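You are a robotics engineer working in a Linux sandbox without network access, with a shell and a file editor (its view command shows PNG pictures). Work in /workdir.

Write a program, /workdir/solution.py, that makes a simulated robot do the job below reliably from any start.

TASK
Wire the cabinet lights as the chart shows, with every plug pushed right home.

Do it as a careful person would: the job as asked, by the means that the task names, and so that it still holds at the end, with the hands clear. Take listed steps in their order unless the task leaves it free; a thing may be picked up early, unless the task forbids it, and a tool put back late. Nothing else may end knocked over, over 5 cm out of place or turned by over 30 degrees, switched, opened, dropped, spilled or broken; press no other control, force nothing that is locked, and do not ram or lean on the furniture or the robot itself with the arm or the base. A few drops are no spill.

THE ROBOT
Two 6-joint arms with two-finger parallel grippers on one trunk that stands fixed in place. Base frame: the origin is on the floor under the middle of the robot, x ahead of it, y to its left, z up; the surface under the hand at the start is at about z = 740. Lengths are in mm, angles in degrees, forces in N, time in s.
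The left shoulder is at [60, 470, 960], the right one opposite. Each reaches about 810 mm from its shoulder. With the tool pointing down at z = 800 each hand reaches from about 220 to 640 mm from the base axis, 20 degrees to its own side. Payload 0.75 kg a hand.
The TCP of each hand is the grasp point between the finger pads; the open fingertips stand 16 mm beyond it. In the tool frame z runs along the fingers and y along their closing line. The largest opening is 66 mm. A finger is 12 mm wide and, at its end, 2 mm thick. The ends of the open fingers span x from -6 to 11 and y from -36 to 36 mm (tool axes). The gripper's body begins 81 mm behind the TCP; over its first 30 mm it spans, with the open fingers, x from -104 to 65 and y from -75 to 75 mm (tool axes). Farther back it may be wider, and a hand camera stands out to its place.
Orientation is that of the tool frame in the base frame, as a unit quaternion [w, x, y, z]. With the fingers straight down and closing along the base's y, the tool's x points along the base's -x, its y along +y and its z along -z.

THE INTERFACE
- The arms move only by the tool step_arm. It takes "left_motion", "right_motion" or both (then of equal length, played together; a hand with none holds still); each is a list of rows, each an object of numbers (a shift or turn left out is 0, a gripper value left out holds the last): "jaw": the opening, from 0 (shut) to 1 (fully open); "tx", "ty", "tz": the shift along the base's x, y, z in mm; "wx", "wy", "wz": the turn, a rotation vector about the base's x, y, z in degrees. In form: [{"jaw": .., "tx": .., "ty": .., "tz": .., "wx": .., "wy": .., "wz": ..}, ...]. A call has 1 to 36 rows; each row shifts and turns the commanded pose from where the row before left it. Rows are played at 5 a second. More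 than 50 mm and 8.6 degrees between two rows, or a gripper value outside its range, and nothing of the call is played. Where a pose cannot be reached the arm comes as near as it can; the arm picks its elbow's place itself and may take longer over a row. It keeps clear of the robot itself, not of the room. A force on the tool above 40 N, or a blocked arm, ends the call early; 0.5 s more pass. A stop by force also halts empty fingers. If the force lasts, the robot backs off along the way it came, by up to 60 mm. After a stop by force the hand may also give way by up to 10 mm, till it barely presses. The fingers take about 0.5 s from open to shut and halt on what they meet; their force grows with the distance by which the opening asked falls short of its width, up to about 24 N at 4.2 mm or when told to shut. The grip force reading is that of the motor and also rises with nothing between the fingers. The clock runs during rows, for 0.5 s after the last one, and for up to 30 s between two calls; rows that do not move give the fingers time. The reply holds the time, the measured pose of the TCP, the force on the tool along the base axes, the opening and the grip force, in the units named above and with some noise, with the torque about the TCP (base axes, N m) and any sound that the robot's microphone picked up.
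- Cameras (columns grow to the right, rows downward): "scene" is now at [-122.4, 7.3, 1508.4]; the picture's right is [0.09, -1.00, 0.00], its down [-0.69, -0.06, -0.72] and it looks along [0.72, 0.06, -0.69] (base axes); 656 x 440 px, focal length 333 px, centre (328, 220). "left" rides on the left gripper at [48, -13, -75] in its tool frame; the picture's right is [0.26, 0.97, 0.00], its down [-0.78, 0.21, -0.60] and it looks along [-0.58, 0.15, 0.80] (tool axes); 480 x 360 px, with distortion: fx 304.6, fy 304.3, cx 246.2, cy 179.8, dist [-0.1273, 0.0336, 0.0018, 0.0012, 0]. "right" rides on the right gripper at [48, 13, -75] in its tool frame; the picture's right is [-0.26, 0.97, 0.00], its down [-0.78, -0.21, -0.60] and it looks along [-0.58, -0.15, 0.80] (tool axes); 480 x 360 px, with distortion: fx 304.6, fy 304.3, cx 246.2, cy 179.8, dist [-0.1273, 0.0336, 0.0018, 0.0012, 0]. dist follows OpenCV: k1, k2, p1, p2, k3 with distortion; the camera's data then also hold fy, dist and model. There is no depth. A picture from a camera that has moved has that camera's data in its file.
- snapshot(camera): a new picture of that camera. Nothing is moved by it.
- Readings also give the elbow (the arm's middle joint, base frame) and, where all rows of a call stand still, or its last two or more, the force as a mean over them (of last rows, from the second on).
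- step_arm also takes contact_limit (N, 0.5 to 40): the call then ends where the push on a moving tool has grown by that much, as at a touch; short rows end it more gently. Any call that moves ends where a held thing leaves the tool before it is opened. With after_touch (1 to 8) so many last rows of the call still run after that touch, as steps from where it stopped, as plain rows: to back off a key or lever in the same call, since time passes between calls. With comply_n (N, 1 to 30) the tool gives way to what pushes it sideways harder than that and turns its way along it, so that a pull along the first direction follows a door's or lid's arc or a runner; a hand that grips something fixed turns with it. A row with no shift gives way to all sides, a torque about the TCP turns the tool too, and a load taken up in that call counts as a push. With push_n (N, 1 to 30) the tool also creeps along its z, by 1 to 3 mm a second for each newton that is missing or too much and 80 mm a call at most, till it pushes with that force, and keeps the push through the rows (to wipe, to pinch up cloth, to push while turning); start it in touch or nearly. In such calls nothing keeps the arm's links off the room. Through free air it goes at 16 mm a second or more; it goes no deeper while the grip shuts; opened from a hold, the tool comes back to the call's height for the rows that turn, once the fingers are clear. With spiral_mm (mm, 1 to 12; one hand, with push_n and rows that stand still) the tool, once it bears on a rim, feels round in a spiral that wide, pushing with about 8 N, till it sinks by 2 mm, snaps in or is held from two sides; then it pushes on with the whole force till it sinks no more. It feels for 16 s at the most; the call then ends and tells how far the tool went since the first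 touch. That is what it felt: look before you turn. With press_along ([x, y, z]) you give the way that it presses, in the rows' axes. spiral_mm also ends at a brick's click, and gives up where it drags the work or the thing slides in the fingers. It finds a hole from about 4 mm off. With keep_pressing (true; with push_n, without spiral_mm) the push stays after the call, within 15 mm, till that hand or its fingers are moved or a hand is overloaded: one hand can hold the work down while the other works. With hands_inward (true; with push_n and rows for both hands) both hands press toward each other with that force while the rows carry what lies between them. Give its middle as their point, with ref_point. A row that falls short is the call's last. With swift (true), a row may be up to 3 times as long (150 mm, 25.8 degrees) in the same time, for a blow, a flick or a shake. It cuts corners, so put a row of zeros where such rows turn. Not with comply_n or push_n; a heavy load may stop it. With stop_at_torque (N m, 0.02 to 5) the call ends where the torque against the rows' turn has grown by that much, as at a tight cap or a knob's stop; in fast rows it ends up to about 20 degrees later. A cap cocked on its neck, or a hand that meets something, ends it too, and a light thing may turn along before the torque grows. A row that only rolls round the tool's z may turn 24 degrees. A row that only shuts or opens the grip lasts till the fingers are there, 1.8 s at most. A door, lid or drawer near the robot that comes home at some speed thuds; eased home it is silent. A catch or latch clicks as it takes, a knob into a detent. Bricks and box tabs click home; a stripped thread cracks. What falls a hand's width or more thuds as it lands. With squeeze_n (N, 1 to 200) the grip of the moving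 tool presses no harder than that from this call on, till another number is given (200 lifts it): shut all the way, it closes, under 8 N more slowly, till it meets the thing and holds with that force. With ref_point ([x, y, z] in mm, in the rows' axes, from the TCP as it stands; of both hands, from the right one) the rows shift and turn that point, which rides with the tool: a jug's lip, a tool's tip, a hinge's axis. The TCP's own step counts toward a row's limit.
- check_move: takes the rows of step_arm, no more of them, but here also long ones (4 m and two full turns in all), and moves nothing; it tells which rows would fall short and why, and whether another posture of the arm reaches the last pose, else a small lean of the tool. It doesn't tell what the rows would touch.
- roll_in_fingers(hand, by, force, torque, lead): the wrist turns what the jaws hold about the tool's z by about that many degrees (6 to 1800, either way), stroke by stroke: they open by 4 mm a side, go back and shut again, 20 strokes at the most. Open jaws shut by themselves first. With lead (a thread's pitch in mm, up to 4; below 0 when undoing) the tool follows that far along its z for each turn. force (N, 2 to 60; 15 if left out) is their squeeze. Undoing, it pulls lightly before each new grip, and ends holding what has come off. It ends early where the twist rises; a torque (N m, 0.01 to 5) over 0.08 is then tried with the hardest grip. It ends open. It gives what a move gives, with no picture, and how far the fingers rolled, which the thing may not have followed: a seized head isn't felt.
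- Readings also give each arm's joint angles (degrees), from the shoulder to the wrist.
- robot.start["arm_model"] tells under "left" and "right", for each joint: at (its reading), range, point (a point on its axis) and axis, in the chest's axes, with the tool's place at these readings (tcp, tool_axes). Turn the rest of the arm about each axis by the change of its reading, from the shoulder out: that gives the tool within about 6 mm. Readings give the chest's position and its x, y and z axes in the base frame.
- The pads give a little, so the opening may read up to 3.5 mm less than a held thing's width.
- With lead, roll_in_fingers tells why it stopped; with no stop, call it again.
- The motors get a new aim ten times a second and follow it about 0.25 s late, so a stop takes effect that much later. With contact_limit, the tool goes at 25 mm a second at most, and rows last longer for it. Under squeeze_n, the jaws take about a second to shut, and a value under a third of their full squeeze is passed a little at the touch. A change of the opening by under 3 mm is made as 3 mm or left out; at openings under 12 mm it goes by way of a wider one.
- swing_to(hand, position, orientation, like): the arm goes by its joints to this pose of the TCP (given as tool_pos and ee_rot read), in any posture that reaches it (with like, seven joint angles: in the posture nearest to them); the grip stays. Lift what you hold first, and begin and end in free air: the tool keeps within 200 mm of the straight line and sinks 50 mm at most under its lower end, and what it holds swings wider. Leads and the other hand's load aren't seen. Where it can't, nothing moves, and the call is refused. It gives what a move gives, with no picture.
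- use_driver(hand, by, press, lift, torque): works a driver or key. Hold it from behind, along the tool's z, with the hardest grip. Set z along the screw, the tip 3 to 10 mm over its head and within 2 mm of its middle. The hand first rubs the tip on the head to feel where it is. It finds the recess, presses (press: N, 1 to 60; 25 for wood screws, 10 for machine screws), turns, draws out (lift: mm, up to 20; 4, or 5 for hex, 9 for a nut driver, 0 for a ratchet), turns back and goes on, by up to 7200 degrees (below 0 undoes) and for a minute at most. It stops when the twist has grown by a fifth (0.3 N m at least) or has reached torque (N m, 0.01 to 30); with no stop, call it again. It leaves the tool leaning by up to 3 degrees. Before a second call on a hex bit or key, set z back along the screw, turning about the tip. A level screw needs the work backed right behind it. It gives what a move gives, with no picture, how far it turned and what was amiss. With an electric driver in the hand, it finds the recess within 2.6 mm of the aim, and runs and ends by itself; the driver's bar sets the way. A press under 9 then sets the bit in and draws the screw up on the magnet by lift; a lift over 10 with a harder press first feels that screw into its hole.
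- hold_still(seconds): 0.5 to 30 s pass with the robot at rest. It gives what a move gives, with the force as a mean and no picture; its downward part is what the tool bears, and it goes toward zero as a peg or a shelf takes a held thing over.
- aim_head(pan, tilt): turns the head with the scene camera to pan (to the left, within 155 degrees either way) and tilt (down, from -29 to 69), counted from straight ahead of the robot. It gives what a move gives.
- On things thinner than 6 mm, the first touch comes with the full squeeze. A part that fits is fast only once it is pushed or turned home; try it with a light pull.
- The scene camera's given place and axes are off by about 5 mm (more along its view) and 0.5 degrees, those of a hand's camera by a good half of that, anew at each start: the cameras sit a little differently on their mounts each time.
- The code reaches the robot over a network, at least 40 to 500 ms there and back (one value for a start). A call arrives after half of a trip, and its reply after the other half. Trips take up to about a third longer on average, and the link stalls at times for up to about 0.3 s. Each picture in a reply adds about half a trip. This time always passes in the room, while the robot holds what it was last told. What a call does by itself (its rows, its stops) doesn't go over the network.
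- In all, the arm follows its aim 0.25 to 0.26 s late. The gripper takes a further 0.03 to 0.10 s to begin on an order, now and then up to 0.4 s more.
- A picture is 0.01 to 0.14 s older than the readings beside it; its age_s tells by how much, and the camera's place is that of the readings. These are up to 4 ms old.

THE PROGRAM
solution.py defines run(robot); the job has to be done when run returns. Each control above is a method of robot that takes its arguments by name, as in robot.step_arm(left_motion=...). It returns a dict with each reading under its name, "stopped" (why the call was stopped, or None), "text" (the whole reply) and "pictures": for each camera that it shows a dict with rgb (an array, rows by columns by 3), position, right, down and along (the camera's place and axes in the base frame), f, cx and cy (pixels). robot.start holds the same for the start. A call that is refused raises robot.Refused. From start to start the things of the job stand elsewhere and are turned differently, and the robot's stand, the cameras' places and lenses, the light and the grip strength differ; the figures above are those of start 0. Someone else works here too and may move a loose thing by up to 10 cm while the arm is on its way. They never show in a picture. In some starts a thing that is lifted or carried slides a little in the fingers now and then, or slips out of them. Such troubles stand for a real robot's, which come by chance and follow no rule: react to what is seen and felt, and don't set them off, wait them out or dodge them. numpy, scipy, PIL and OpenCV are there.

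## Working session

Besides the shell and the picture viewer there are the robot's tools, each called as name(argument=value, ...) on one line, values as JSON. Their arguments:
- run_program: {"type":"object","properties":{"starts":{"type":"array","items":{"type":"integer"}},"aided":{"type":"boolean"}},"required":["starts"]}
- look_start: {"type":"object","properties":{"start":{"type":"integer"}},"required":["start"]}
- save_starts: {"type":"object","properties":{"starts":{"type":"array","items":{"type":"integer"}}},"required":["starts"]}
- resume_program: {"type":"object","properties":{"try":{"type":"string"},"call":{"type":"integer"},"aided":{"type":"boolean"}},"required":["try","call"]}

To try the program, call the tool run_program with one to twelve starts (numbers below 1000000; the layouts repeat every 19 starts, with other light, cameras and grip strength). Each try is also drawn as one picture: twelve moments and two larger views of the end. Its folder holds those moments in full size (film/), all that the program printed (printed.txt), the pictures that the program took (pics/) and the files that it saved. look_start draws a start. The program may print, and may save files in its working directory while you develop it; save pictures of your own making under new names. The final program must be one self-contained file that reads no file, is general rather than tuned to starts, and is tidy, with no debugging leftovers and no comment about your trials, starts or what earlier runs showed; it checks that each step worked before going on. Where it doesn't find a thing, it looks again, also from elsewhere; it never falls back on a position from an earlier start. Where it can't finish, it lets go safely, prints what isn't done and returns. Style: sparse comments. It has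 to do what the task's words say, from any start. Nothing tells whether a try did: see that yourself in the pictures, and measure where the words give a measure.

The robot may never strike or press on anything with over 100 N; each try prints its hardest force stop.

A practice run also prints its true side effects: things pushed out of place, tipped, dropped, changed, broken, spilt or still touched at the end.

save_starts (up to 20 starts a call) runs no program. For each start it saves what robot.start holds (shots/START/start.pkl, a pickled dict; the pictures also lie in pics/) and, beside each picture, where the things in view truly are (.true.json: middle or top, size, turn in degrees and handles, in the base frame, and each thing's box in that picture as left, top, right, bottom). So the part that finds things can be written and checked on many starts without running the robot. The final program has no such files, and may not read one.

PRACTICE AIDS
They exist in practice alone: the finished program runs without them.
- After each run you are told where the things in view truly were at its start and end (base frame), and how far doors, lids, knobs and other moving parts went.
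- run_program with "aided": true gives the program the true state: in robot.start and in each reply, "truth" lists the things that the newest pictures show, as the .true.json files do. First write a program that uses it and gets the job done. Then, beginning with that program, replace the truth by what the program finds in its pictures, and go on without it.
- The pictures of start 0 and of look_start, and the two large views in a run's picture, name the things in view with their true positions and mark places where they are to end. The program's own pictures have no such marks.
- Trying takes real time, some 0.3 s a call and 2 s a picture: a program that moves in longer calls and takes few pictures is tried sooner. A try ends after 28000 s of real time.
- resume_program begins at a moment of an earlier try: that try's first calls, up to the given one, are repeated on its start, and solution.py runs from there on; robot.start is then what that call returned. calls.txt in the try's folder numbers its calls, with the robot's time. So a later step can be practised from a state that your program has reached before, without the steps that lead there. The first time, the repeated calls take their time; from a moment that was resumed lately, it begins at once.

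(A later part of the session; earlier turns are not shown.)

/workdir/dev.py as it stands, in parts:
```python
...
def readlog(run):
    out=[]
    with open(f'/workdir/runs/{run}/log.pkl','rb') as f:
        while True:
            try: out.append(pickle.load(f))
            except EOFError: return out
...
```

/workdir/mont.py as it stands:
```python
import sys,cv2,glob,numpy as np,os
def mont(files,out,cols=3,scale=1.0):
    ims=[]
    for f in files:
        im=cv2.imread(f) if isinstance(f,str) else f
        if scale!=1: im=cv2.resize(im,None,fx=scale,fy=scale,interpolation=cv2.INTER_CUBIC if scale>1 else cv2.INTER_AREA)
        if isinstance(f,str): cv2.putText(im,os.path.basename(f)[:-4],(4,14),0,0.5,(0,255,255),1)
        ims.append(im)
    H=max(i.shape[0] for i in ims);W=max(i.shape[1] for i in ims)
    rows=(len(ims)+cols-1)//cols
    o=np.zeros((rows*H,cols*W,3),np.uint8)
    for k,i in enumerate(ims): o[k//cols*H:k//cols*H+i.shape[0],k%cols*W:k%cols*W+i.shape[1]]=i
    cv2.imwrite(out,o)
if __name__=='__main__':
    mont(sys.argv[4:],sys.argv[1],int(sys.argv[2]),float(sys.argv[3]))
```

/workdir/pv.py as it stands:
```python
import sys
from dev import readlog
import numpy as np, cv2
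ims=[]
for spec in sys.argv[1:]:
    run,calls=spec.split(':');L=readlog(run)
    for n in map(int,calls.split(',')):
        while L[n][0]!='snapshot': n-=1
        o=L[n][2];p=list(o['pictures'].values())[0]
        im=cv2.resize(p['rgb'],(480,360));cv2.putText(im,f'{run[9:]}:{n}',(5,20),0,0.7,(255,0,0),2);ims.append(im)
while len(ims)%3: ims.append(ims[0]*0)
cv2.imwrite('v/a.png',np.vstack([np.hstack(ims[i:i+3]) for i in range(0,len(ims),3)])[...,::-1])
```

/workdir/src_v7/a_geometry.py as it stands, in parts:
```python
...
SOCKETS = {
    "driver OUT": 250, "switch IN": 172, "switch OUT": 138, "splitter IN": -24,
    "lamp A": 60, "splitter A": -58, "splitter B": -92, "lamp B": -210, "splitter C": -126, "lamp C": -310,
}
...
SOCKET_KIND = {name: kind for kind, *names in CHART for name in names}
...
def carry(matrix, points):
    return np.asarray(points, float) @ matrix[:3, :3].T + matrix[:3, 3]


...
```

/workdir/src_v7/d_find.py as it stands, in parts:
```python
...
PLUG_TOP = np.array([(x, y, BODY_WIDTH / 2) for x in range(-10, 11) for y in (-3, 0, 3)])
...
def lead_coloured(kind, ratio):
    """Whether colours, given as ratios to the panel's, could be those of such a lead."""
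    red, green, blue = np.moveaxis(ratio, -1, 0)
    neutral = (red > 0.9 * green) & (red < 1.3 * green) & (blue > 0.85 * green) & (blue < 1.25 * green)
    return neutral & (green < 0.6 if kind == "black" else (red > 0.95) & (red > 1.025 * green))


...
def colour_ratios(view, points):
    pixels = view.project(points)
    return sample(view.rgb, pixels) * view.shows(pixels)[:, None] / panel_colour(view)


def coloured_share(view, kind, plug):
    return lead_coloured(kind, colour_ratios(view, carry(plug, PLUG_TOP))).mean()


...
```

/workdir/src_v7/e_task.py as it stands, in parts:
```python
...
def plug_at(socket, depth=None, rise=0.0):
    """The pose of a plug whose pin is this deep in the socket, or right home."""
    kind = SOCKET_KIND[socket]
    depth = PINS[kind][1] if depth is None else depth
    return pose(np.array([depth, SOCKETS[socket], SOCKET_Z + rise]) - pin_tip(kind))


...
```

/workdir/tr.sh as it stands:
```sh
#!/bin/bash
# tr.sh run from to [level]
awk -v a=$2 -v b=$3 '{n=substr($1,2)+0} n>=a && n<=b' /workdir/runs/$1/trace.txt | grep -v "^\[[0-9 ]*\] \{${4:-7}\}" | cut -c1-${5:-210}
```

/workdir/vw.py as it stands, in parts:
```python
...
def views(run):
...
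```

View /workdir/v/a.png

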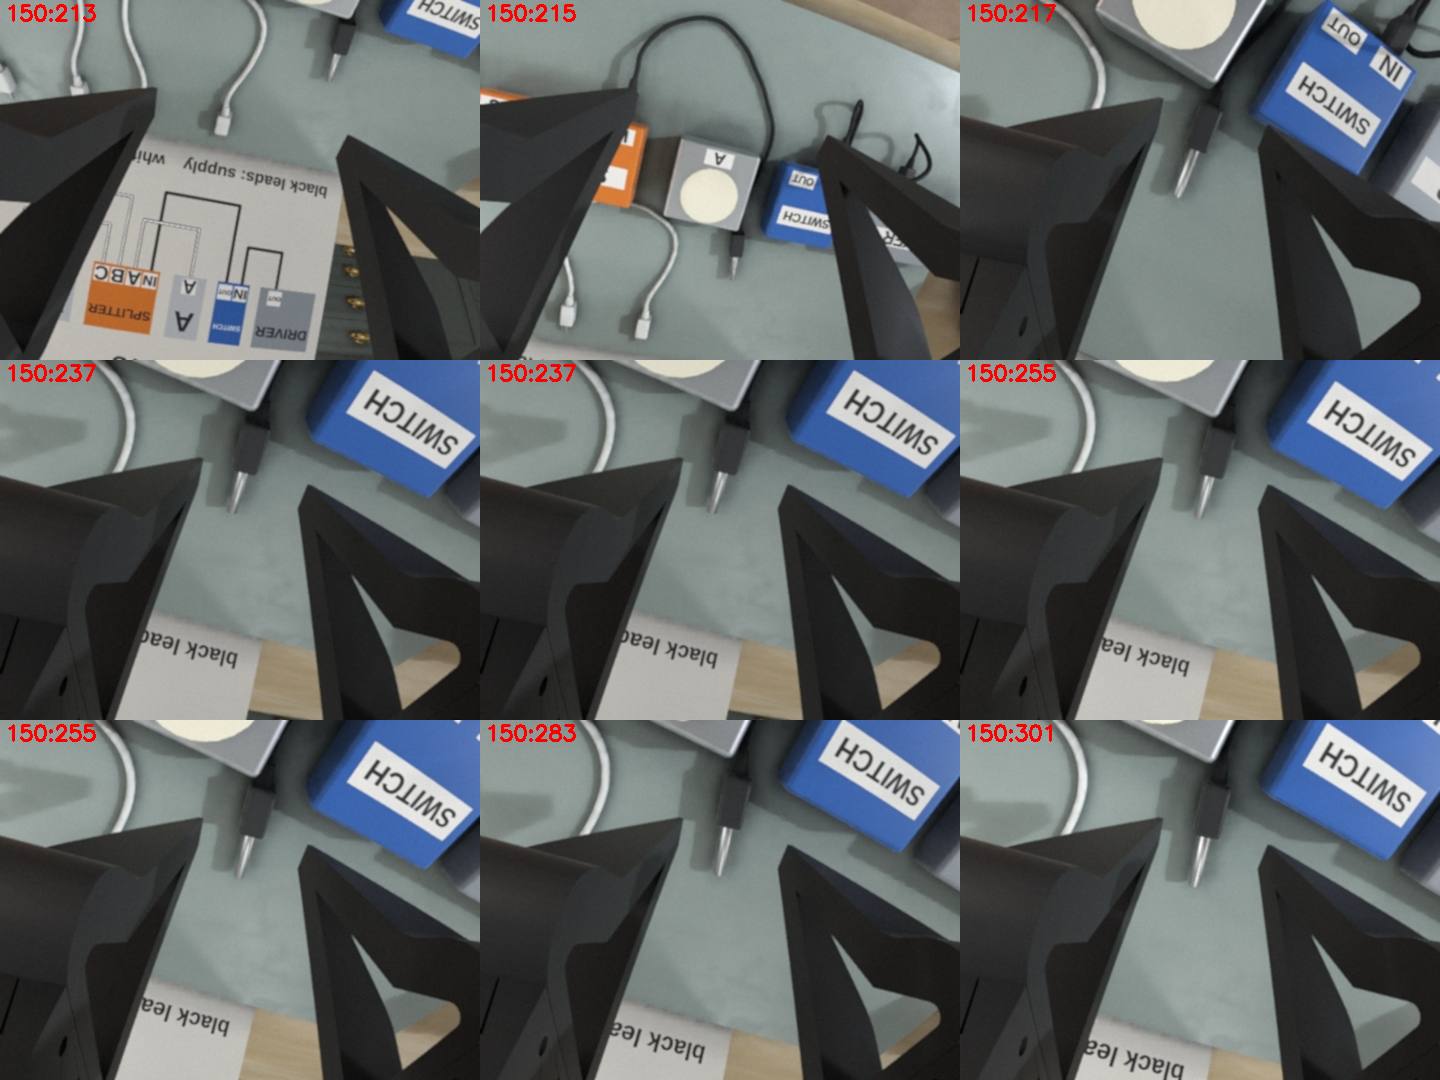

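```bash
cd /workdir; cat st.log | tail; cat mkres.py; python ev.py 022_start115 022_start117; python pv.py 022_start115:398,403,408 022_start117:466,470,475
```

```text
ok
# mkres.py body.py RUN:CALL ... : solution.py that restores the job's state at those calls and runs body(job)
import sys,os,pickle,base64,zlib,numpy as np
from dev import readlog
class Stop(BaseException): pass
def state(run,call):
    path=f'states/{run}_{call}.pkl'
    if os.path.exists(path): return pickle.load(open(path,'rb'))
    L=readlog(run);src=open(f'runs/{run}/solution.py').read().split('import pickle,sys,time')[0]
    G={};exec(src,G);G['print']=lambda *a:None
    class R:
        class Refused(Exception): pass
        start=L[0][2];i=0
        def __getattr__(s,name):
            def f(**k):
                s.i+=1
                if s.i>call:
                    fr=sys._getframe(1);S['stack']=[]
                    while fr:
                        if 'self' in fr.f_locals and type(fr.f_locals['self']).__name__=='Job':
                            S['stack'].append((fr.f_code.co_name,{a:b for a,b in fr.f_locals.items() if isinstance(b,(str,int,float,list,tuple,np.ndarray,type(None))) and a not in('plugs','options','spots','arguments')}))
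                        fr=fr.f_back
                    raise Stop
                assert L[s.i][0]==name,(s.i,name)
                return L[s.i][2]
            return f
    S={};job=G['Job'](R())
    try: job.wire()
    except Stop: pass
    slim=lambda o:{a:b for a,b in o.items() if a not in('pictures','truth')}
    S.update(time=[o[2]['time_s'] for o in L[:call+1] if 'time_s' in o[2]][-1],start=slim(L[0][2]),n=call,
      arms=[{a:(slim(b) if a=='reply' else b) for a,b in vars(arm).items() if a!='robot'} for arm in job.arms],
      job={a:b for a,b in vars(job).items() if a not in('robot','arms','grip')},
      grip=job.grip and {a:(job.arms.index(b) if a=='arm' else b) for a,b in vars(job.grip).items()},
      org=[t['centre'] for o in L[:call+1] for t in o[2].get('truth') or [] if t['name']=='light panel'][-1:])
    os.makedirs('states',exist_ok=True);pickle.dump(S,open(path,'wb'));return S
if __name__=='__main__':
    A=[]
    for spec in sys.argv[2:]:
        run,c=spec.split(':');S=state(run,int(c));A.append(S);print(spec,S['time'],[a for a,b in S['stack']],S['job']['socket'])
    blob=base64.b64encode(zlib.compress(pickle.dumps(A))).decode()
    open('solution.py','w').write(open('core.py').read()+open('devhook.py').read()+f'''
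import base64,zlib
def _run(robot):
    S=min(pickle.loads(zlib.decompress(base64.b64decode({blob!r}))),key=lambda S:abs(S['time']-robot.start['time_s']))
    robot.start={{**robot.start,**S['start']}};_S['n']=S['n']
    if S['org']: _org([dict(name='light panel',centre=S['org'][0])])
    job=Job.__new__(Job);job.robot=robot;vars(job).update(S['job']);job.arms=[]
    for d in S['arms']:
        arm=Arm(robot,d['side'],d['base']);vars(arm).update(d);job.arms.append(arm)
    job.grip=None
    if S['grip']:
        d=dict(S['grip']);d['arm']=job.arms[d['arm']];job.grip=Grip(d['arm'],d['kind'],d['lying']);vars(job.grip).update(d)
    body(job,dict(S['stack']))
'''+open(sys.argv[1]).read())

== 022_start115
 11:1(210,239 h0)>wIN lp5 HOME
 78:2(141,303 h40)>dOUT lp2 HOME
 142:1(211,94 h-0)>sIN lp4 HOME
 198:2(113,107 h13)>wOUT lp4 HOME
 259:1(208,30 h2)>lA lp7 HOME
 321:2(187,-54 h-35)>sA rp10r5 down ; 342:2(168,-56 h-35 d4)>sA rp3 F 391:nothome ; 403:2(-65,-54 h-70)>sA !409:settle:left hand was stoppe !409:grasp:left hand was stoppe ; 418:2(-70,-56 h-72)>sA !424:settle:right hand was stopp !424:grasp:right hand was stopp ; 441:2(-70,-56 h-72)>sA !447:settle:right hand was stopp !447:grasp:right hand was stopp ; 471:2(45,-124 h-74 d26)>sA !473:grasp:plug is not where it ; 488:2(9,78 h98 d15)>sA !495:grasp:plug is not where it ; 518:2(44,320 h82 d13)>sA !520:grasp:plug is not where it ; 543:2(43,238 h-84 d18)>sA !553:grasp:fingers do not hold  ; 577:2(42,238 h-88 d9)>sA !579:grasp:plug is not where it 585:INSP
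== 022_start117
 11:1(210,239 h-0)>wIN lp4 HOME
 80:2(-62,174 h-169 d-20)>dOUT !85:grasp:plug is not where it ; 95:2(134,300 h43)>dOUT lp4 HOME
 149:1(211,95 h-0)>sIN lp4 205:nothome HOME
 249:2(131,136 h69 d-8)>wOUT lp4 HOME
 312:1(210,30 h1)>lA lp25 Lp21 Lp21 !345:line_up:plug lies askew in t down
 354:1(164,-50 h180)>sA rp4 420:nothome HOME
 470:2(82,-88 h-95 d13)>lA F !483:settle:right hand was stopp !483:grasp:right hand was stopp ; 501:2(6,39 h-81 d26)>lA !515:grasp:fingers do not hold  ; 524:2(73,88 h-3 d55)>lA !526:grasp:plug is not where it ; 536:2(5,42 h-91)>lA !538:grasp:plug is not where it ; 554:2(73,88 h-5 d55)>lA !556:grasp:plug is not where it ; 574:2(6,44 h-71 d36)>lA !584:grasp:plug is not where it ; 610:2(56,-181 h91)>lA !612:grasp:plug is not where it ; 650:2(7,-290 h97 d-4)>lA !655:grasp:plug is not where it ; 679:2(64,-288 h87 d17)>lA !685:grasp:plug is not where it 692:INSP
```

View /workdir/v/a.png

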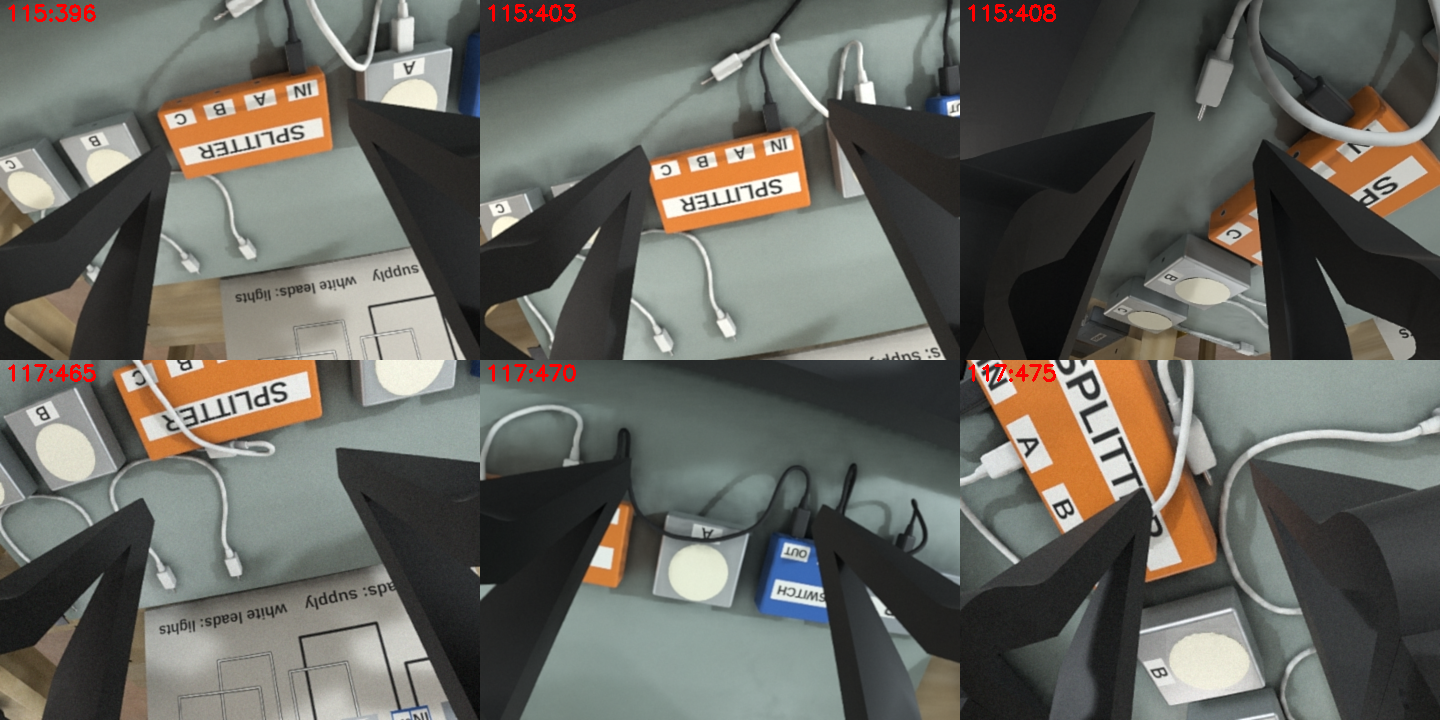

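```bash
cd /workdir; ./tr.sh 023_start144 70 90 9 200 | grep -v settle; echo; ./tr.sh 023_start144 352 392 9 170 | grep -v " fi[tx] "; echo; ./tr.sh 023_start151 335 362 9 170| grep -v " fi[tx] "
```

```text
[72 111]       fix left  True [-0.3 -0.8  0.1 -0.2 -0.3 -0.1]
[72 111] plugs 0.0 [211.4 175.    6.5] h-1 d0 0.98 62 [];
[72 111] plugs 24.6
[72 111] plugs -18.0
[74 120] plugs 0.0 [210.9 175.2   7.1] h-1 d-1 0.95 27 []; [144.6 303.    6.5] h40 d0 0.85 66 [0];
[74 120] plugs 24.6
[74 120] plugs -18.0
[76 129]       fix left  True [ 1.2 -0.7 -0.8  0.2  0.4  0.2]
[76 129] plugs 0.0 [209.8 175.3   6.5] h-0 d-0 0.94 33 []; [143.9 302.9   6.5] h40 d0 0.89 64 [3]; [209.6  96.2   6.5] h-0 d-0 0.95 6 []; [-58.4 172.7   6.5] h-164 d-0 0.57 70 [1];
[76 129] FIND ('black', ['driver OUT'], 'switch IN') [-58.4 172.7   6.5] h-164 d-0 driver OUT
[78 142]       fix left  False [0. 0. 0. 0. 0. 0.]
[78 142]       fit [2.1 0.  6.5 3.4 9.3 1.6] 0.62
[78 142]   measure [-56.2 172.7  13. ] h-162 d-8 | err [-62.7  -2.3   1.4] true d0
[82 146]       fix left  False [0. 0. 0. 0. 0. 0.]
[82 146]       fit [-0.4 -0.5 -1.5  1.4  8.3 -0.7] 0.55
[82 146]   measure [-57.6 171.5  11.5] h-159 d0 | err [-63.9  -4.1  -1.5] true d0
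[86 152] grasp TROUBLE the fingers do not hold the plug
[86 152] connect TROUBLE the fingers do not hold the plug
[88 155] let_go done
[90 162]       fix left  True [ 0.5 -0.4 -0.2  0.   0.1  0. ]
[90 162] plugs 0.0 [208.9  96.1   6.5] h-0 d0 0.97 79 []; [209.4 175.1   6.8] h0 d-0 0.89 79 [0]; [144.2 303.    6.5] h40 d0 0.86 65 [3]; [-58.  174.8   3.9] h-168 d-6 0.69 70 [2]; [-20.4 178.5  10.7]
[90 162] FIND ('black', ['driver OUT'], 'switch IN') [144.2 303.    6.5] h40 d0 driver OUT

[354 578]    press right 5 [274.8, -238.2, 769.8] [-4.66, -4.94, 6.76]
[355 580]    press right 20 [275.7, -236.1, 769.4] [-1.94, -4.05, 18.77]
[355 580] bear_down done
[355 580] hold_panel done
[356 582]    drag [-3.3  7.1  0.3]
[357 582]     look True 0.68 held [-0.1 -0.1  8.4] tip [ -5.8 -56.4  16.2] h-0 d-0 | err [ 0.2 -0.3 -0.9] true d1
[359 583]     look True 0.86 held [-0.  -0.   8.5] tip [ -5.3 -56.5   6.6] h-0 d0 | err [ 0.7 -0.4 -0.3] true d2
[361 585]     look True 0.88 held [-0.1 -0.   8.5] tip [ -2.5 -57.4   9.1] h-0 d0 | err [ 0.5 -0.4 -0.8] true d2
[363 586]     look True 0.89 held [-0.  -0.   8.5] tip [ -3.  -57.9   9.2] h-0 d0 | err [-0.   0.1 -0.7] true d2
[365 588]     look True 0.86 held [-0.  -0.   8.6] tip [ -2.1 -57.5   9.1] h0 d0 | err [ 0.9 -0.5 -0.9] true d2
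[367 590]     look True 0.88 held [-0.1 -0.   8.5] tip [ -3.1 -57.2   9.4] h0 d0 | err [ 0.9 -0.2 -0.5] true d2
[369 591]     look True 0.86 held [-0.  -0.   8.6] tip [ -3.1 -56.7   8.3] h0 d0 | err [ 0.9 -0.8 -0.7] true d2
[371 593]     look True 0.84 held [-0.  -0.   8.5] tip [ -1.4 -57.6  12.3] h0 d-0 | err [ 0.6 -0.7 -0.7] true d2
[373 595]     look True 0.77 held [-0.  -0.1  8.3] tip [  1.  -57.2  13.7] h0 d-0 | err [ 0.  -0.3 -0.4] true d2
[375 596]     look True 0.79 held [ 0.  -0.1  8.2] tip [  0.7 -58.   14.5] h0 d-0 | err [-0.3 -1.  -0.5] true d2
[376 599]    press left 7 [315.0, -36.3, 783.7] [-12.67, 18.72, 0.61]
[377 599]     look True 0.76 held [ 0.1 -0.1  8.2] tip [  0.8 -59.   13.9] h-0 d0 | err [-0.2 -1.   0.1] true d2
[378 603]    press left 10 [321.9, -35.5, 781.5] [-13.45, 15.54, 3.39] the left tool went since the first touch: [7.2, 0.5, -2.3] stopped in row 10 (right hand): the forc
[379 603]     look True 0.71 held [0.  0.1 8.4] tip [  7.8 -58.3  14.1] h-0 d-5 | err [-0.1 -0.2 -0.2] true d-1
[379 603] enter done
[380 606]    press right 20 [277.9, -231.1, 768.2] [-1.01, -3.84, 19.06]
[380 606] bear_down done
[381 607]      shove [-5.6 24.3 -2.2] [-19.5 -58.   19.6] p4.8
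[382 609]      shove [-0.2  9.9 -5. ] [-19.3 -59.   19.4] p4.9
[383 610]      shove [ 7.5 -8.1 -1.3] [-19.4 -59.2  19.4] p4.9
[384 612]      shove [ 17.7 -17.7   3.3] [-19.2 -59.2  19.5] p4.8
[385 613]      shove [16.   7.6  1.7] [-17.2 -58.2  19.5] p5.1
[386 615]      shove [19.6 -1.3  2.3] [-16.9 -58.3  19.5] p5.1
[387 616]    !! left heard: snap
[387 616]      shove [20.5 -1.8  3.9] [-13.4 -58.1  19.5] p5.4
[388 618]      shove [-5.  19.1 -0.3] [-13.4 -57.9  19.9] p5.4
[389 620]      shove [-4.8  9.3  1.4] [-13.4 -58.   20. ] p5.5
[390 620]     look True 0.56 held [0.1 0.1 8.4] tip [ 13.9 -57.9  14.4] h-0 d-6 | err [ 1.   0.2 -0.2] true d-2
[390 620] HOME splitter A roll -0.0

[336 469]     look True 0.62 held [-1.3 -0.1  9.7] tip [ 0.2 60.5 11.7] h0 d0 | err [ 0.2  0.5 -0.3] true d3
[338 470]     look True 0.65 held [-1.3 -0.1  9.8] tip [ 0.2 60.4 11.6] h0 d0 | err [ 0.2  0.3 -0.2] true d4
[339 473]    press left 7 [363.4, 234.0, 781.2] [-15.05, 7.14, 5.67]
[340 473]     look True 0.62 held [-1.3 -0.   9.8] tip [ 0.2 60.3 11.6] h-0 d1 | err [ 0.2  0.4 -0.1] true d4
[341 478]    press left 10 [369.7, 233.5, 783.6] [-15.5, 4.65, 2.69] the left tool went since the first touch: [6.6, -0.3, 2.5] stopped in row 10 (left hand): it sank and
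[342 478]     look True 0.47 held [-1.3 -0.   9.7] tip [ 6.6 59.6 13.7] h-1 d2 | err [-0.4 -0.1 -0.6] true d5
[342 478] enter done
[343 480]      shove [-4.9  5.1  0.7] [-21.3  59.8  24.2] p-1.7
[344 481]      shove [-0.9  2.8 -0.3] [-21.3  59.6  24.2] p-1.7
[345 482]      shove [3.6 0.1 0.2] [-21.1  59.5  24.1] p-1.6
[346 483]      shove [ 4.5  1.4 -4. ] [-20.6  59.6  23.8] p-1.4
[347 485]      shove [10.2 -1.3 -1.6] [-20.5  59.6  23.8] p-1.4
[348 486]      shove [11.9  0.4 -1.8] [-20.4  59.6  23.7] p-1.4
[349 487]      shove [13.1  1.4 -1.6] [-20.3  59.6  23.7] p-1.4
[350 488]      shove [17.1 -1.2 -1.2] [-19.7  59.5  23.7] p-1.4
[351 489]      shove [17.2  1.6 -1.9] [-18.9  59.2  23.4] p-1.3
[352 491]      shove [19.8  0.  -1.5] [-18.6  59.1  23.3] p-1.2
[353 492]      shove [28.4 -3.4  1.1] [-18.4  59.   23.3] p-1.2
[354 493]      shove [22.3  2.1 -0.3] [-18.   59.4  23.3] p-1.2
[355 494]      shove [23.   1.3 -1. ] [-17.5  59.4  23.2] p-1.1
[356 496]    !! left stopped in row 3 (left hand): the force on the tool passed its limit at 40 N (the readings are from after the stop); the commanded pose is now the me
[356 496]      shove [31.1 -2.7  3.3] [-17.1  59.8  23. ] p-0.9
[357 497]      shove [-16.2   4.    1.7] [-38.3  51.7  21.4] p-3.8
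[358 498]      shove [-4.8  3.9 -0.1] [-36.1  54.9  21. ] p-3.7
[359 500]      shove [-5.1  3.6  0.7] [-36.2  55.2  21. ] p-3.7
[359 500] NOSNAP 1
[360 500]     look True 0.51 held [-0.9 -0.1  9.3] tip [-9.  54.8 13. ] h-1 d-4 | err [ 0.   0.3 -0.6] true d3
[361 502]    press right 20 [341.2, 38.0, 775.4] [2.15, -1.3, 12.7]
[361 502] bear_down done
```

```bash
cd /workdir; cat > heard.py <<'E'
import sys,collections,re
from dev import readlog
C=collections.Counter()
for r in sys.argv[1:]:
    for n,(name,k,o) in enumerate(readlog(r)):
        for m in re.findall(r'heard[^\n]*',o.get('text','')): C[name,m]+=1
for k,v in C.items(): print(k,v)
E
python heard.py $(ls runs | grep -E '^02[23]_'); python - <<'E'
from dev import readlog
L=readlog('023_start143');print(L[701][2]['text'][:900])
E
```

```text
('step_arm', 'heard: snap') 232
('step_arm', 'heard: pop') 2
taken
```

```bash
cd /workdir; cat vw.py; cat dev.py | head -40; cat ed.py; sed -n 1,75p src/b_vision.py
```

```text
import pickle,numpy as np,cv2
from core import *
from dev import readlog
from mont import mont
np.set_printoptions(precision=2,suppress=True,linewidth=200)
def views(run):
    L=readlog(run);out=[]
    with open(f'/workdir/runs/{run}/views.pkl','rb') as f:
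        while True:
            try: n,tag,kind,what,cam,bits=pickle.load(f)
            except EOFError: return out
            m=n
            while m>0 and L[m][0]!='snapshot': m-=1
            out.append((n,tag,kind,what,Lazy(L[m][2],cam,bits)))
class Lazy:
    def __init__(s,o,cam,bits): s.o,s.cam,s.bits=o,cam,bits
    def __call__(s):
        v=View(list(s.o['pictures'].values())[0]);v.camera=s.cam.copy()
        v.clear=np.unpackbits(s.bits)[:v.clear.size].reshape(v.clear.shape).astype(np.float32);return v
def overlay(v,kind,P,box=None,s=3,label=''):
    T=inverse(v.camera)@P
    U=v.pixels(carry(T,plug_outline(kind,T).point))
    if box is None:
        c=(U.min(0)+U.max(0))/2;box=(int(np.clip(c[0]-60,0,360)),int(np.clip(c[1]-85,0,190)),120,170)
    x0,y0,w,h=box
    im=cv2.resize(v.rgb[y0:y0+h,x0:x0+w,::-1].astype(np.uint8),None,fx=s,fy=s,interpolation=cv2.INTER_CUBIC)
    for u in U: cv2.circle(im,tuple((((u-[x0,y0])*s+.5*(s-1))*16).astype(int)),14,(0,0,255),-1,cv2.LINE_AA,4)
    cv2.putText(im,label,(4,14),0,0.5,(0,255,255),1)
    return im
if __name__=='__main__':
    import sys
    ims=[]
    for spec in sys.argv[1:]:
        run,calls=spec.split(':');V=views(run)
        for c in map(int,calls.split(',')):
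            W=[w for w in V if w[0]==c and w[1] in ('measure','fit','look','__init__')]
            n,tag,kind,(g,P,sh),v=max(W,key=lambda w:w[3][2])
            ims.append(overlay(v(),kind,P,label=f'{run[9:]}:{c} {tag} {sh:.2f}'))
    mont(ims,'v/a.png',4)
import json,cv2,numpy as np,glob,pickle
from scipy.spatial.transform import Rotation as Rot
def load(path):
    d=json.load(open(path[:-4]+'.json'))
    d={k:(np.array(v) if isinstance(v,list) else v) for k,v in d.items()}
    d['rgb']=cv2.imread(path)[:,:,::-1].copy()
    return d
def pose(d):
    R=Rot.from_matrix(np.c_[d['right'],d['down'],d['along']]).as_matrix()
    return R,np.array(d['position'],float)
def proj(d,P,Rt=None):
    R,t=Rt if Rt is not None else pose(d)
    q=(P-t)@R
    x=q[...,0]/q[...,2];y=q[...,1]/q[...,2]
    if 'dist' in d:
        k1,k2,p1,p2,k3=d['dist'];r2=x*x+y*y;k=1+k1*r2+k2*r2*r2
        x,y=x*k+2*p1*x*y+p2*(r2+2*x*x),y*k+p1*(r2+2*y*y)+2*p2*x*y
    return np.stack([d['f']*x+d['cx'],d.get('fy',d['f'])*y+d['cy']],-1)
def top(d,z,x0,x1,y0,y1,s=2,Rt=None):
    xs=np.arange(x1,x0,-1/s);ys=np.arange(y1,y0,-1/s)
    X,Y=np.meshgrid(xs,ys,indexing='ij')
    uv=proj(d,np.stack([X,Y,0*X+z],-1),Rt).astype(np.float32)
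    return cv2.remap(d['rgb'][:,:,::-1],uv[...,0],uv[...,1],cv2.INTER_CUBIC)
def grid(im,x1,y1,s,step=20):
    im=im.copy()
    for y in range(-1000,1000,step):
        c=int((y1-y)*s)
        if 0<=c<im.shape[1]:
            cv2.line(im,(c,0),(c,8),(0,0,255),1)
            if y%(2*step)==0: cv2.putText(im,str(y),(c-10,20),0,0.4,(0,0,255),1)
    for x in range(-1000,1000,step):
        r=int((x1-x)*s)
        if 0<=r<im.shape[0]:
            cv2.line(im,(0,r),(8,r),(0,0,255),1);cv2.putText(im,str(x),(10,r+4),0,0.4,(0,0,255),1)
    return im
def readlog(run):
    out=[]
    with open(f'/workdir/runs/{run}/log.pkl','rb') as f:
        while True:
            try: out.append(pickle.load(f))
def sub(path,old,new):
    s=open(path).read();assert s.count(old)==1,(s.count(old),old[:70]);open(path,'w').write(s.replace(old,new))
def between(path,a,b,new):
    s=open(path).read();i=s.index(a);j=s.index(b,i);open(path,'w').write(s[:i]+new+s[j:])
G,V,A,F,T=['/workdir/src/'+n+'.py' for n in('a_geometry','b_vision','c_arm','d_find','e_task')];D='/workdir/devhook.py'
class View:
    """A picture with its lens, the camera's pose and a mask of what the fingers hide."""

    def __init__(self, picture):
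        self.rgb = picture["rgb"].astype(np.float32)
        self.focal = np.array([picture["f"], picture.get("fy", picture["f"])])
        self.centre = np.array([picture["cx"], picture["cy"]])
        self.dist = np.array(picture.get("dist", np.zeros(5)), float)
        axes = np.column_stack([picture["right"], picture["down"], picture["along"]])
        self.camera = pose(picture["position"], Rotation.from_matrix(axes).as_matrix())
        self.clear = np.ones(self.rgb.shape[:2], np.float32)

    def pixels(self, points):
        """Pixels of points in the camera's frame; those far outside the lens's field are sent off the picture."""
        flat = points[..., :2] / np.maximum(points[..., 2:], 1e-3)
        x, y = flat[..., 0], flat[..., 1]
        r2 = np.minimum(x * x + y * y, 2.0)
        k1, k2, p1, p2, _ = self.dist
        gain = 1 + k1 * r2 + k2 * r2 * r2
        near = r2 < 2.0
        bent = np.stack([x * gain + near * (2 * p1 * x * y + p2 * (r2 + 2 * x * x)),
                         y * gain + near * (p1 * (r2 + 2 * y * y) + 2 * p2 * x * y)], -1)
        return np.clip(bent * self.focal + self.centre, -8000, 8000)

    def project(self, points):
        return self.pixels(carry(inverse(self.camera), points))

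    def shows(self, pixels):
        return sample(self.clear, pixels) > 0.99

    def flatten(self, xs, ys, z):
        """The level plane at height z as a picture, rows along xs, with the mask of where it is seen."""
        grid = np.stack(np.meshgrid(xs, ys, [z], indexing="ij"), -1)[:, :, 0]
        pixels = self.project(grid)
        return sample(self.rgb, pixels), self.shows(pixels)


def sample(image, pixels):
    count = pixels[..., 0].size
    flat = np.zeros((-(-count // 512) * 512 + 512, 2), np.float32)
    flat[:count] = pixels.reshape(-1, 2)
    values = cv2.remap(image, flat.reshape(-1, 512, 2), None, cv2.INTER_LINEAR)
    return values.reshape(len(flat), -1)[:count].reshape(pixels.shape[:-1] + image.shape[2:])


# Points on an object's edges. tint is the direction of the colour step going inward (zero: any step).
Edges = namedtuple("Edges", "point tangent inward tint weight")
BRIGHT, DARK, ANY = np.full(3, 0.577), np.full(3, -0.577), np.zeros(3)


def edges(points, tangents, inwards, tint, weight=1.0):
    points = np.asarray(points, float)
    spread = [np.broadcast_to(np.asarray(part, float), points.shape) for part in (tangents, inwards, tint)]
    return Edges(points, *spread, np.full(len(points), weight))


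def joined(groups):
    return Edges(*[np.concatenate(parts) for parts in zip(*groups)])


def subset(outline, keep):
    return Edges(*[part[keep] for part in outline])


def line_edges(start, end, inward, tint, weight=1.0, spacing=3.0):
    start, end = np.array(start, float), np.array(end, float)
    length = np.linalg.norm(end - start)
    steps = np.linspace(2.0, length - 2.0, max(2, int(length / spacing)))[:, None] / length
    return edges(start + steps * (end - start), unit(end - start), inward, tint, weight)


def ring_edges(middle, radius, first, second, count, tint, weight=1.0):
    angles = np.linspace(0, 2 * np.pi, count, endpoint=False)[:, None]
    outward = np.cos(angles) * first + np.sin(angles) * second
    return edges(middle + radius * outward, np.cross(np.cross(first, second), outward), -outward, tint, weight)
```

```bash
cd /workdir; cat > t9.py <<'E'
import sys,os
from vw import *
from multiprocessing import Pool
def cov(v,so):
    r=colour_ratios(v,carry(plug_at(so),PLUG_TOP));red,green,blue=r.T
    a=(lead_coloured('black',r)|lead_coloured('white',r)).mean()
    b=(lead_coloured(SOCKET_KIND[so],r)|((red>1.025*green)&(red<1.3*green))).mean()
    return a,b,coloured_share(v,SOCKET_KIND[so],plug_at(so)),(green>0).mean()
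def f(run):
    out=[]
    V=views(run)
    for n,tag,so,w,v in V:
        if tag=='depth': out.append(('F',run,n,so,w,*cov(v(),so)))
    k=0
    for n,tag,so,w,v in V:
        if tag=='fix' and w and n<60 and k<6:
            k+=1;vv=v()
            for so in SOCKETS:
                try: c=cov(vv,so)
                except Trouble: continue
                if c[3]>0.9 and abs(vv.camera[1,3]-SOCKETS[so])<90 and vv.camera[0,3]<0 and vv.camera[2,3]>120: out.append(('E',run,n,so,None,*c))
    return out
R=[r for r in sorted(os.listdir('runs')) if r[:3] in('022','023')]
with Pool(4) as p: O=sum(p.map(f,R),[])
F=[o for o in O if o[0]=='F'];E=[o for o in O if o[0]=='E']
print(len(F),len(E))
for o in sorted(F,key=lambda o:o[5])[:18]: print(o[1:4],o[4] and round(o[4],1),np.array(o[5:]))
print()
for o in sorted(E,key=lambda o:-o[5])[:12]: print(o[1:4],np.array(o[5:]))
print(np.percentile([o[5] for o in E],[50,75,90]),np.percentile([o[6] for o in E],[50,75,90]))
E
python t9.py
```

```text
272 88
('022_start118', 697, 'switch OUT') 30.0 [0. 0. 0. 1.]
('022_start118', 697, 'switch IN') 30.0 [0. 0. 0. 1.]
('022_start120', 744, 'switch OUT') 30.0 [0.   0.02 0.   1.  ]
('022_start120', 744, 'switch IN') 30.0 [0. 0. 0. 1.]
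('022_start120', 742, 'lamp A') None [0.17 0.   0.   1.  ]
('022_start120', 738, 'lamp A') None [0.21 0.   0.   1.  ]
('022_start120', 441, 'lamp A') None [0.24 0.   0.   1.  ]
('022_start120', 744, 'lamp A') None [0.32 0.02 0.   1.  ]
('022_start120', 444, 'lamp A') None [0.38 0.02 0.   1.  ]
('023_start143', 880, 'splitter IN') 8.5 [0.49 0.78 0.19 1.  ]
('022_start132', 255, 'switch OUT') 13.0 [0.51 0.54 0.32 1.  ]
('023_start143', 846, 'splitter IN') 6.0 [0.57 0.6  0.22 1.  ]
('023_start143', 887, 'splitter IN') 8.0 [0.59 0.65 0.25 1.  ]
('022_start115', 399, 'splitter A') None [0.63 0.67 0.   1.  ]
('022_start115', 401, 'splitter A') None [0.63 0.54 0.   1.  ]
('022_start127', 606, 'splitter C') None [0.67 0.68 0.   1.  ]
('022_start127', 608, 'splitter C') None [0.68 0.71 0.   1.  ]
('022_start120', 814, 'lamp B') 13.6 [0.7 0.7 0.7 0.7]

('023_start135', 4, 'lamp B') [0.21 0.   0.   1.  ]
('022_start116', 4, 'lamp B') [0.19 0.   0.   1.  ]
('023_start134', 4, 'lamp B') [0.17 0.   0.   1.  ]
('022_start115', 7, 'switch IN') [0.16 0.16 0.16 1.  ]
('022_start117', 7, 'switch OUT') [0.16 0.16 0.16 1.  ]
('023_start136', 4, 'lamp B') [0.16 0.   0.   1.  ]
('022_start115', 4, 'lamp B') [0.14 0.   0.   1.  ]
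('022_start117', 7, 'switch IN') [0.14 0.14 0.14 1.  ]
('022_start130', 7, 'switch OUT') [0.14 0.14 0.14 1.  ]
('022_start131', 4, 'lamp B') [0.14 0.   0.   1.  ]
('023_start136', 4, 'splitter C') [0.14 0.81 0.   0.95]
('022_start114', 7, 'switch OUT') [0.13 0.13 0.13 1.  ]
[0.06 0.11 0.14] [0.05 0.13 0.69]
```

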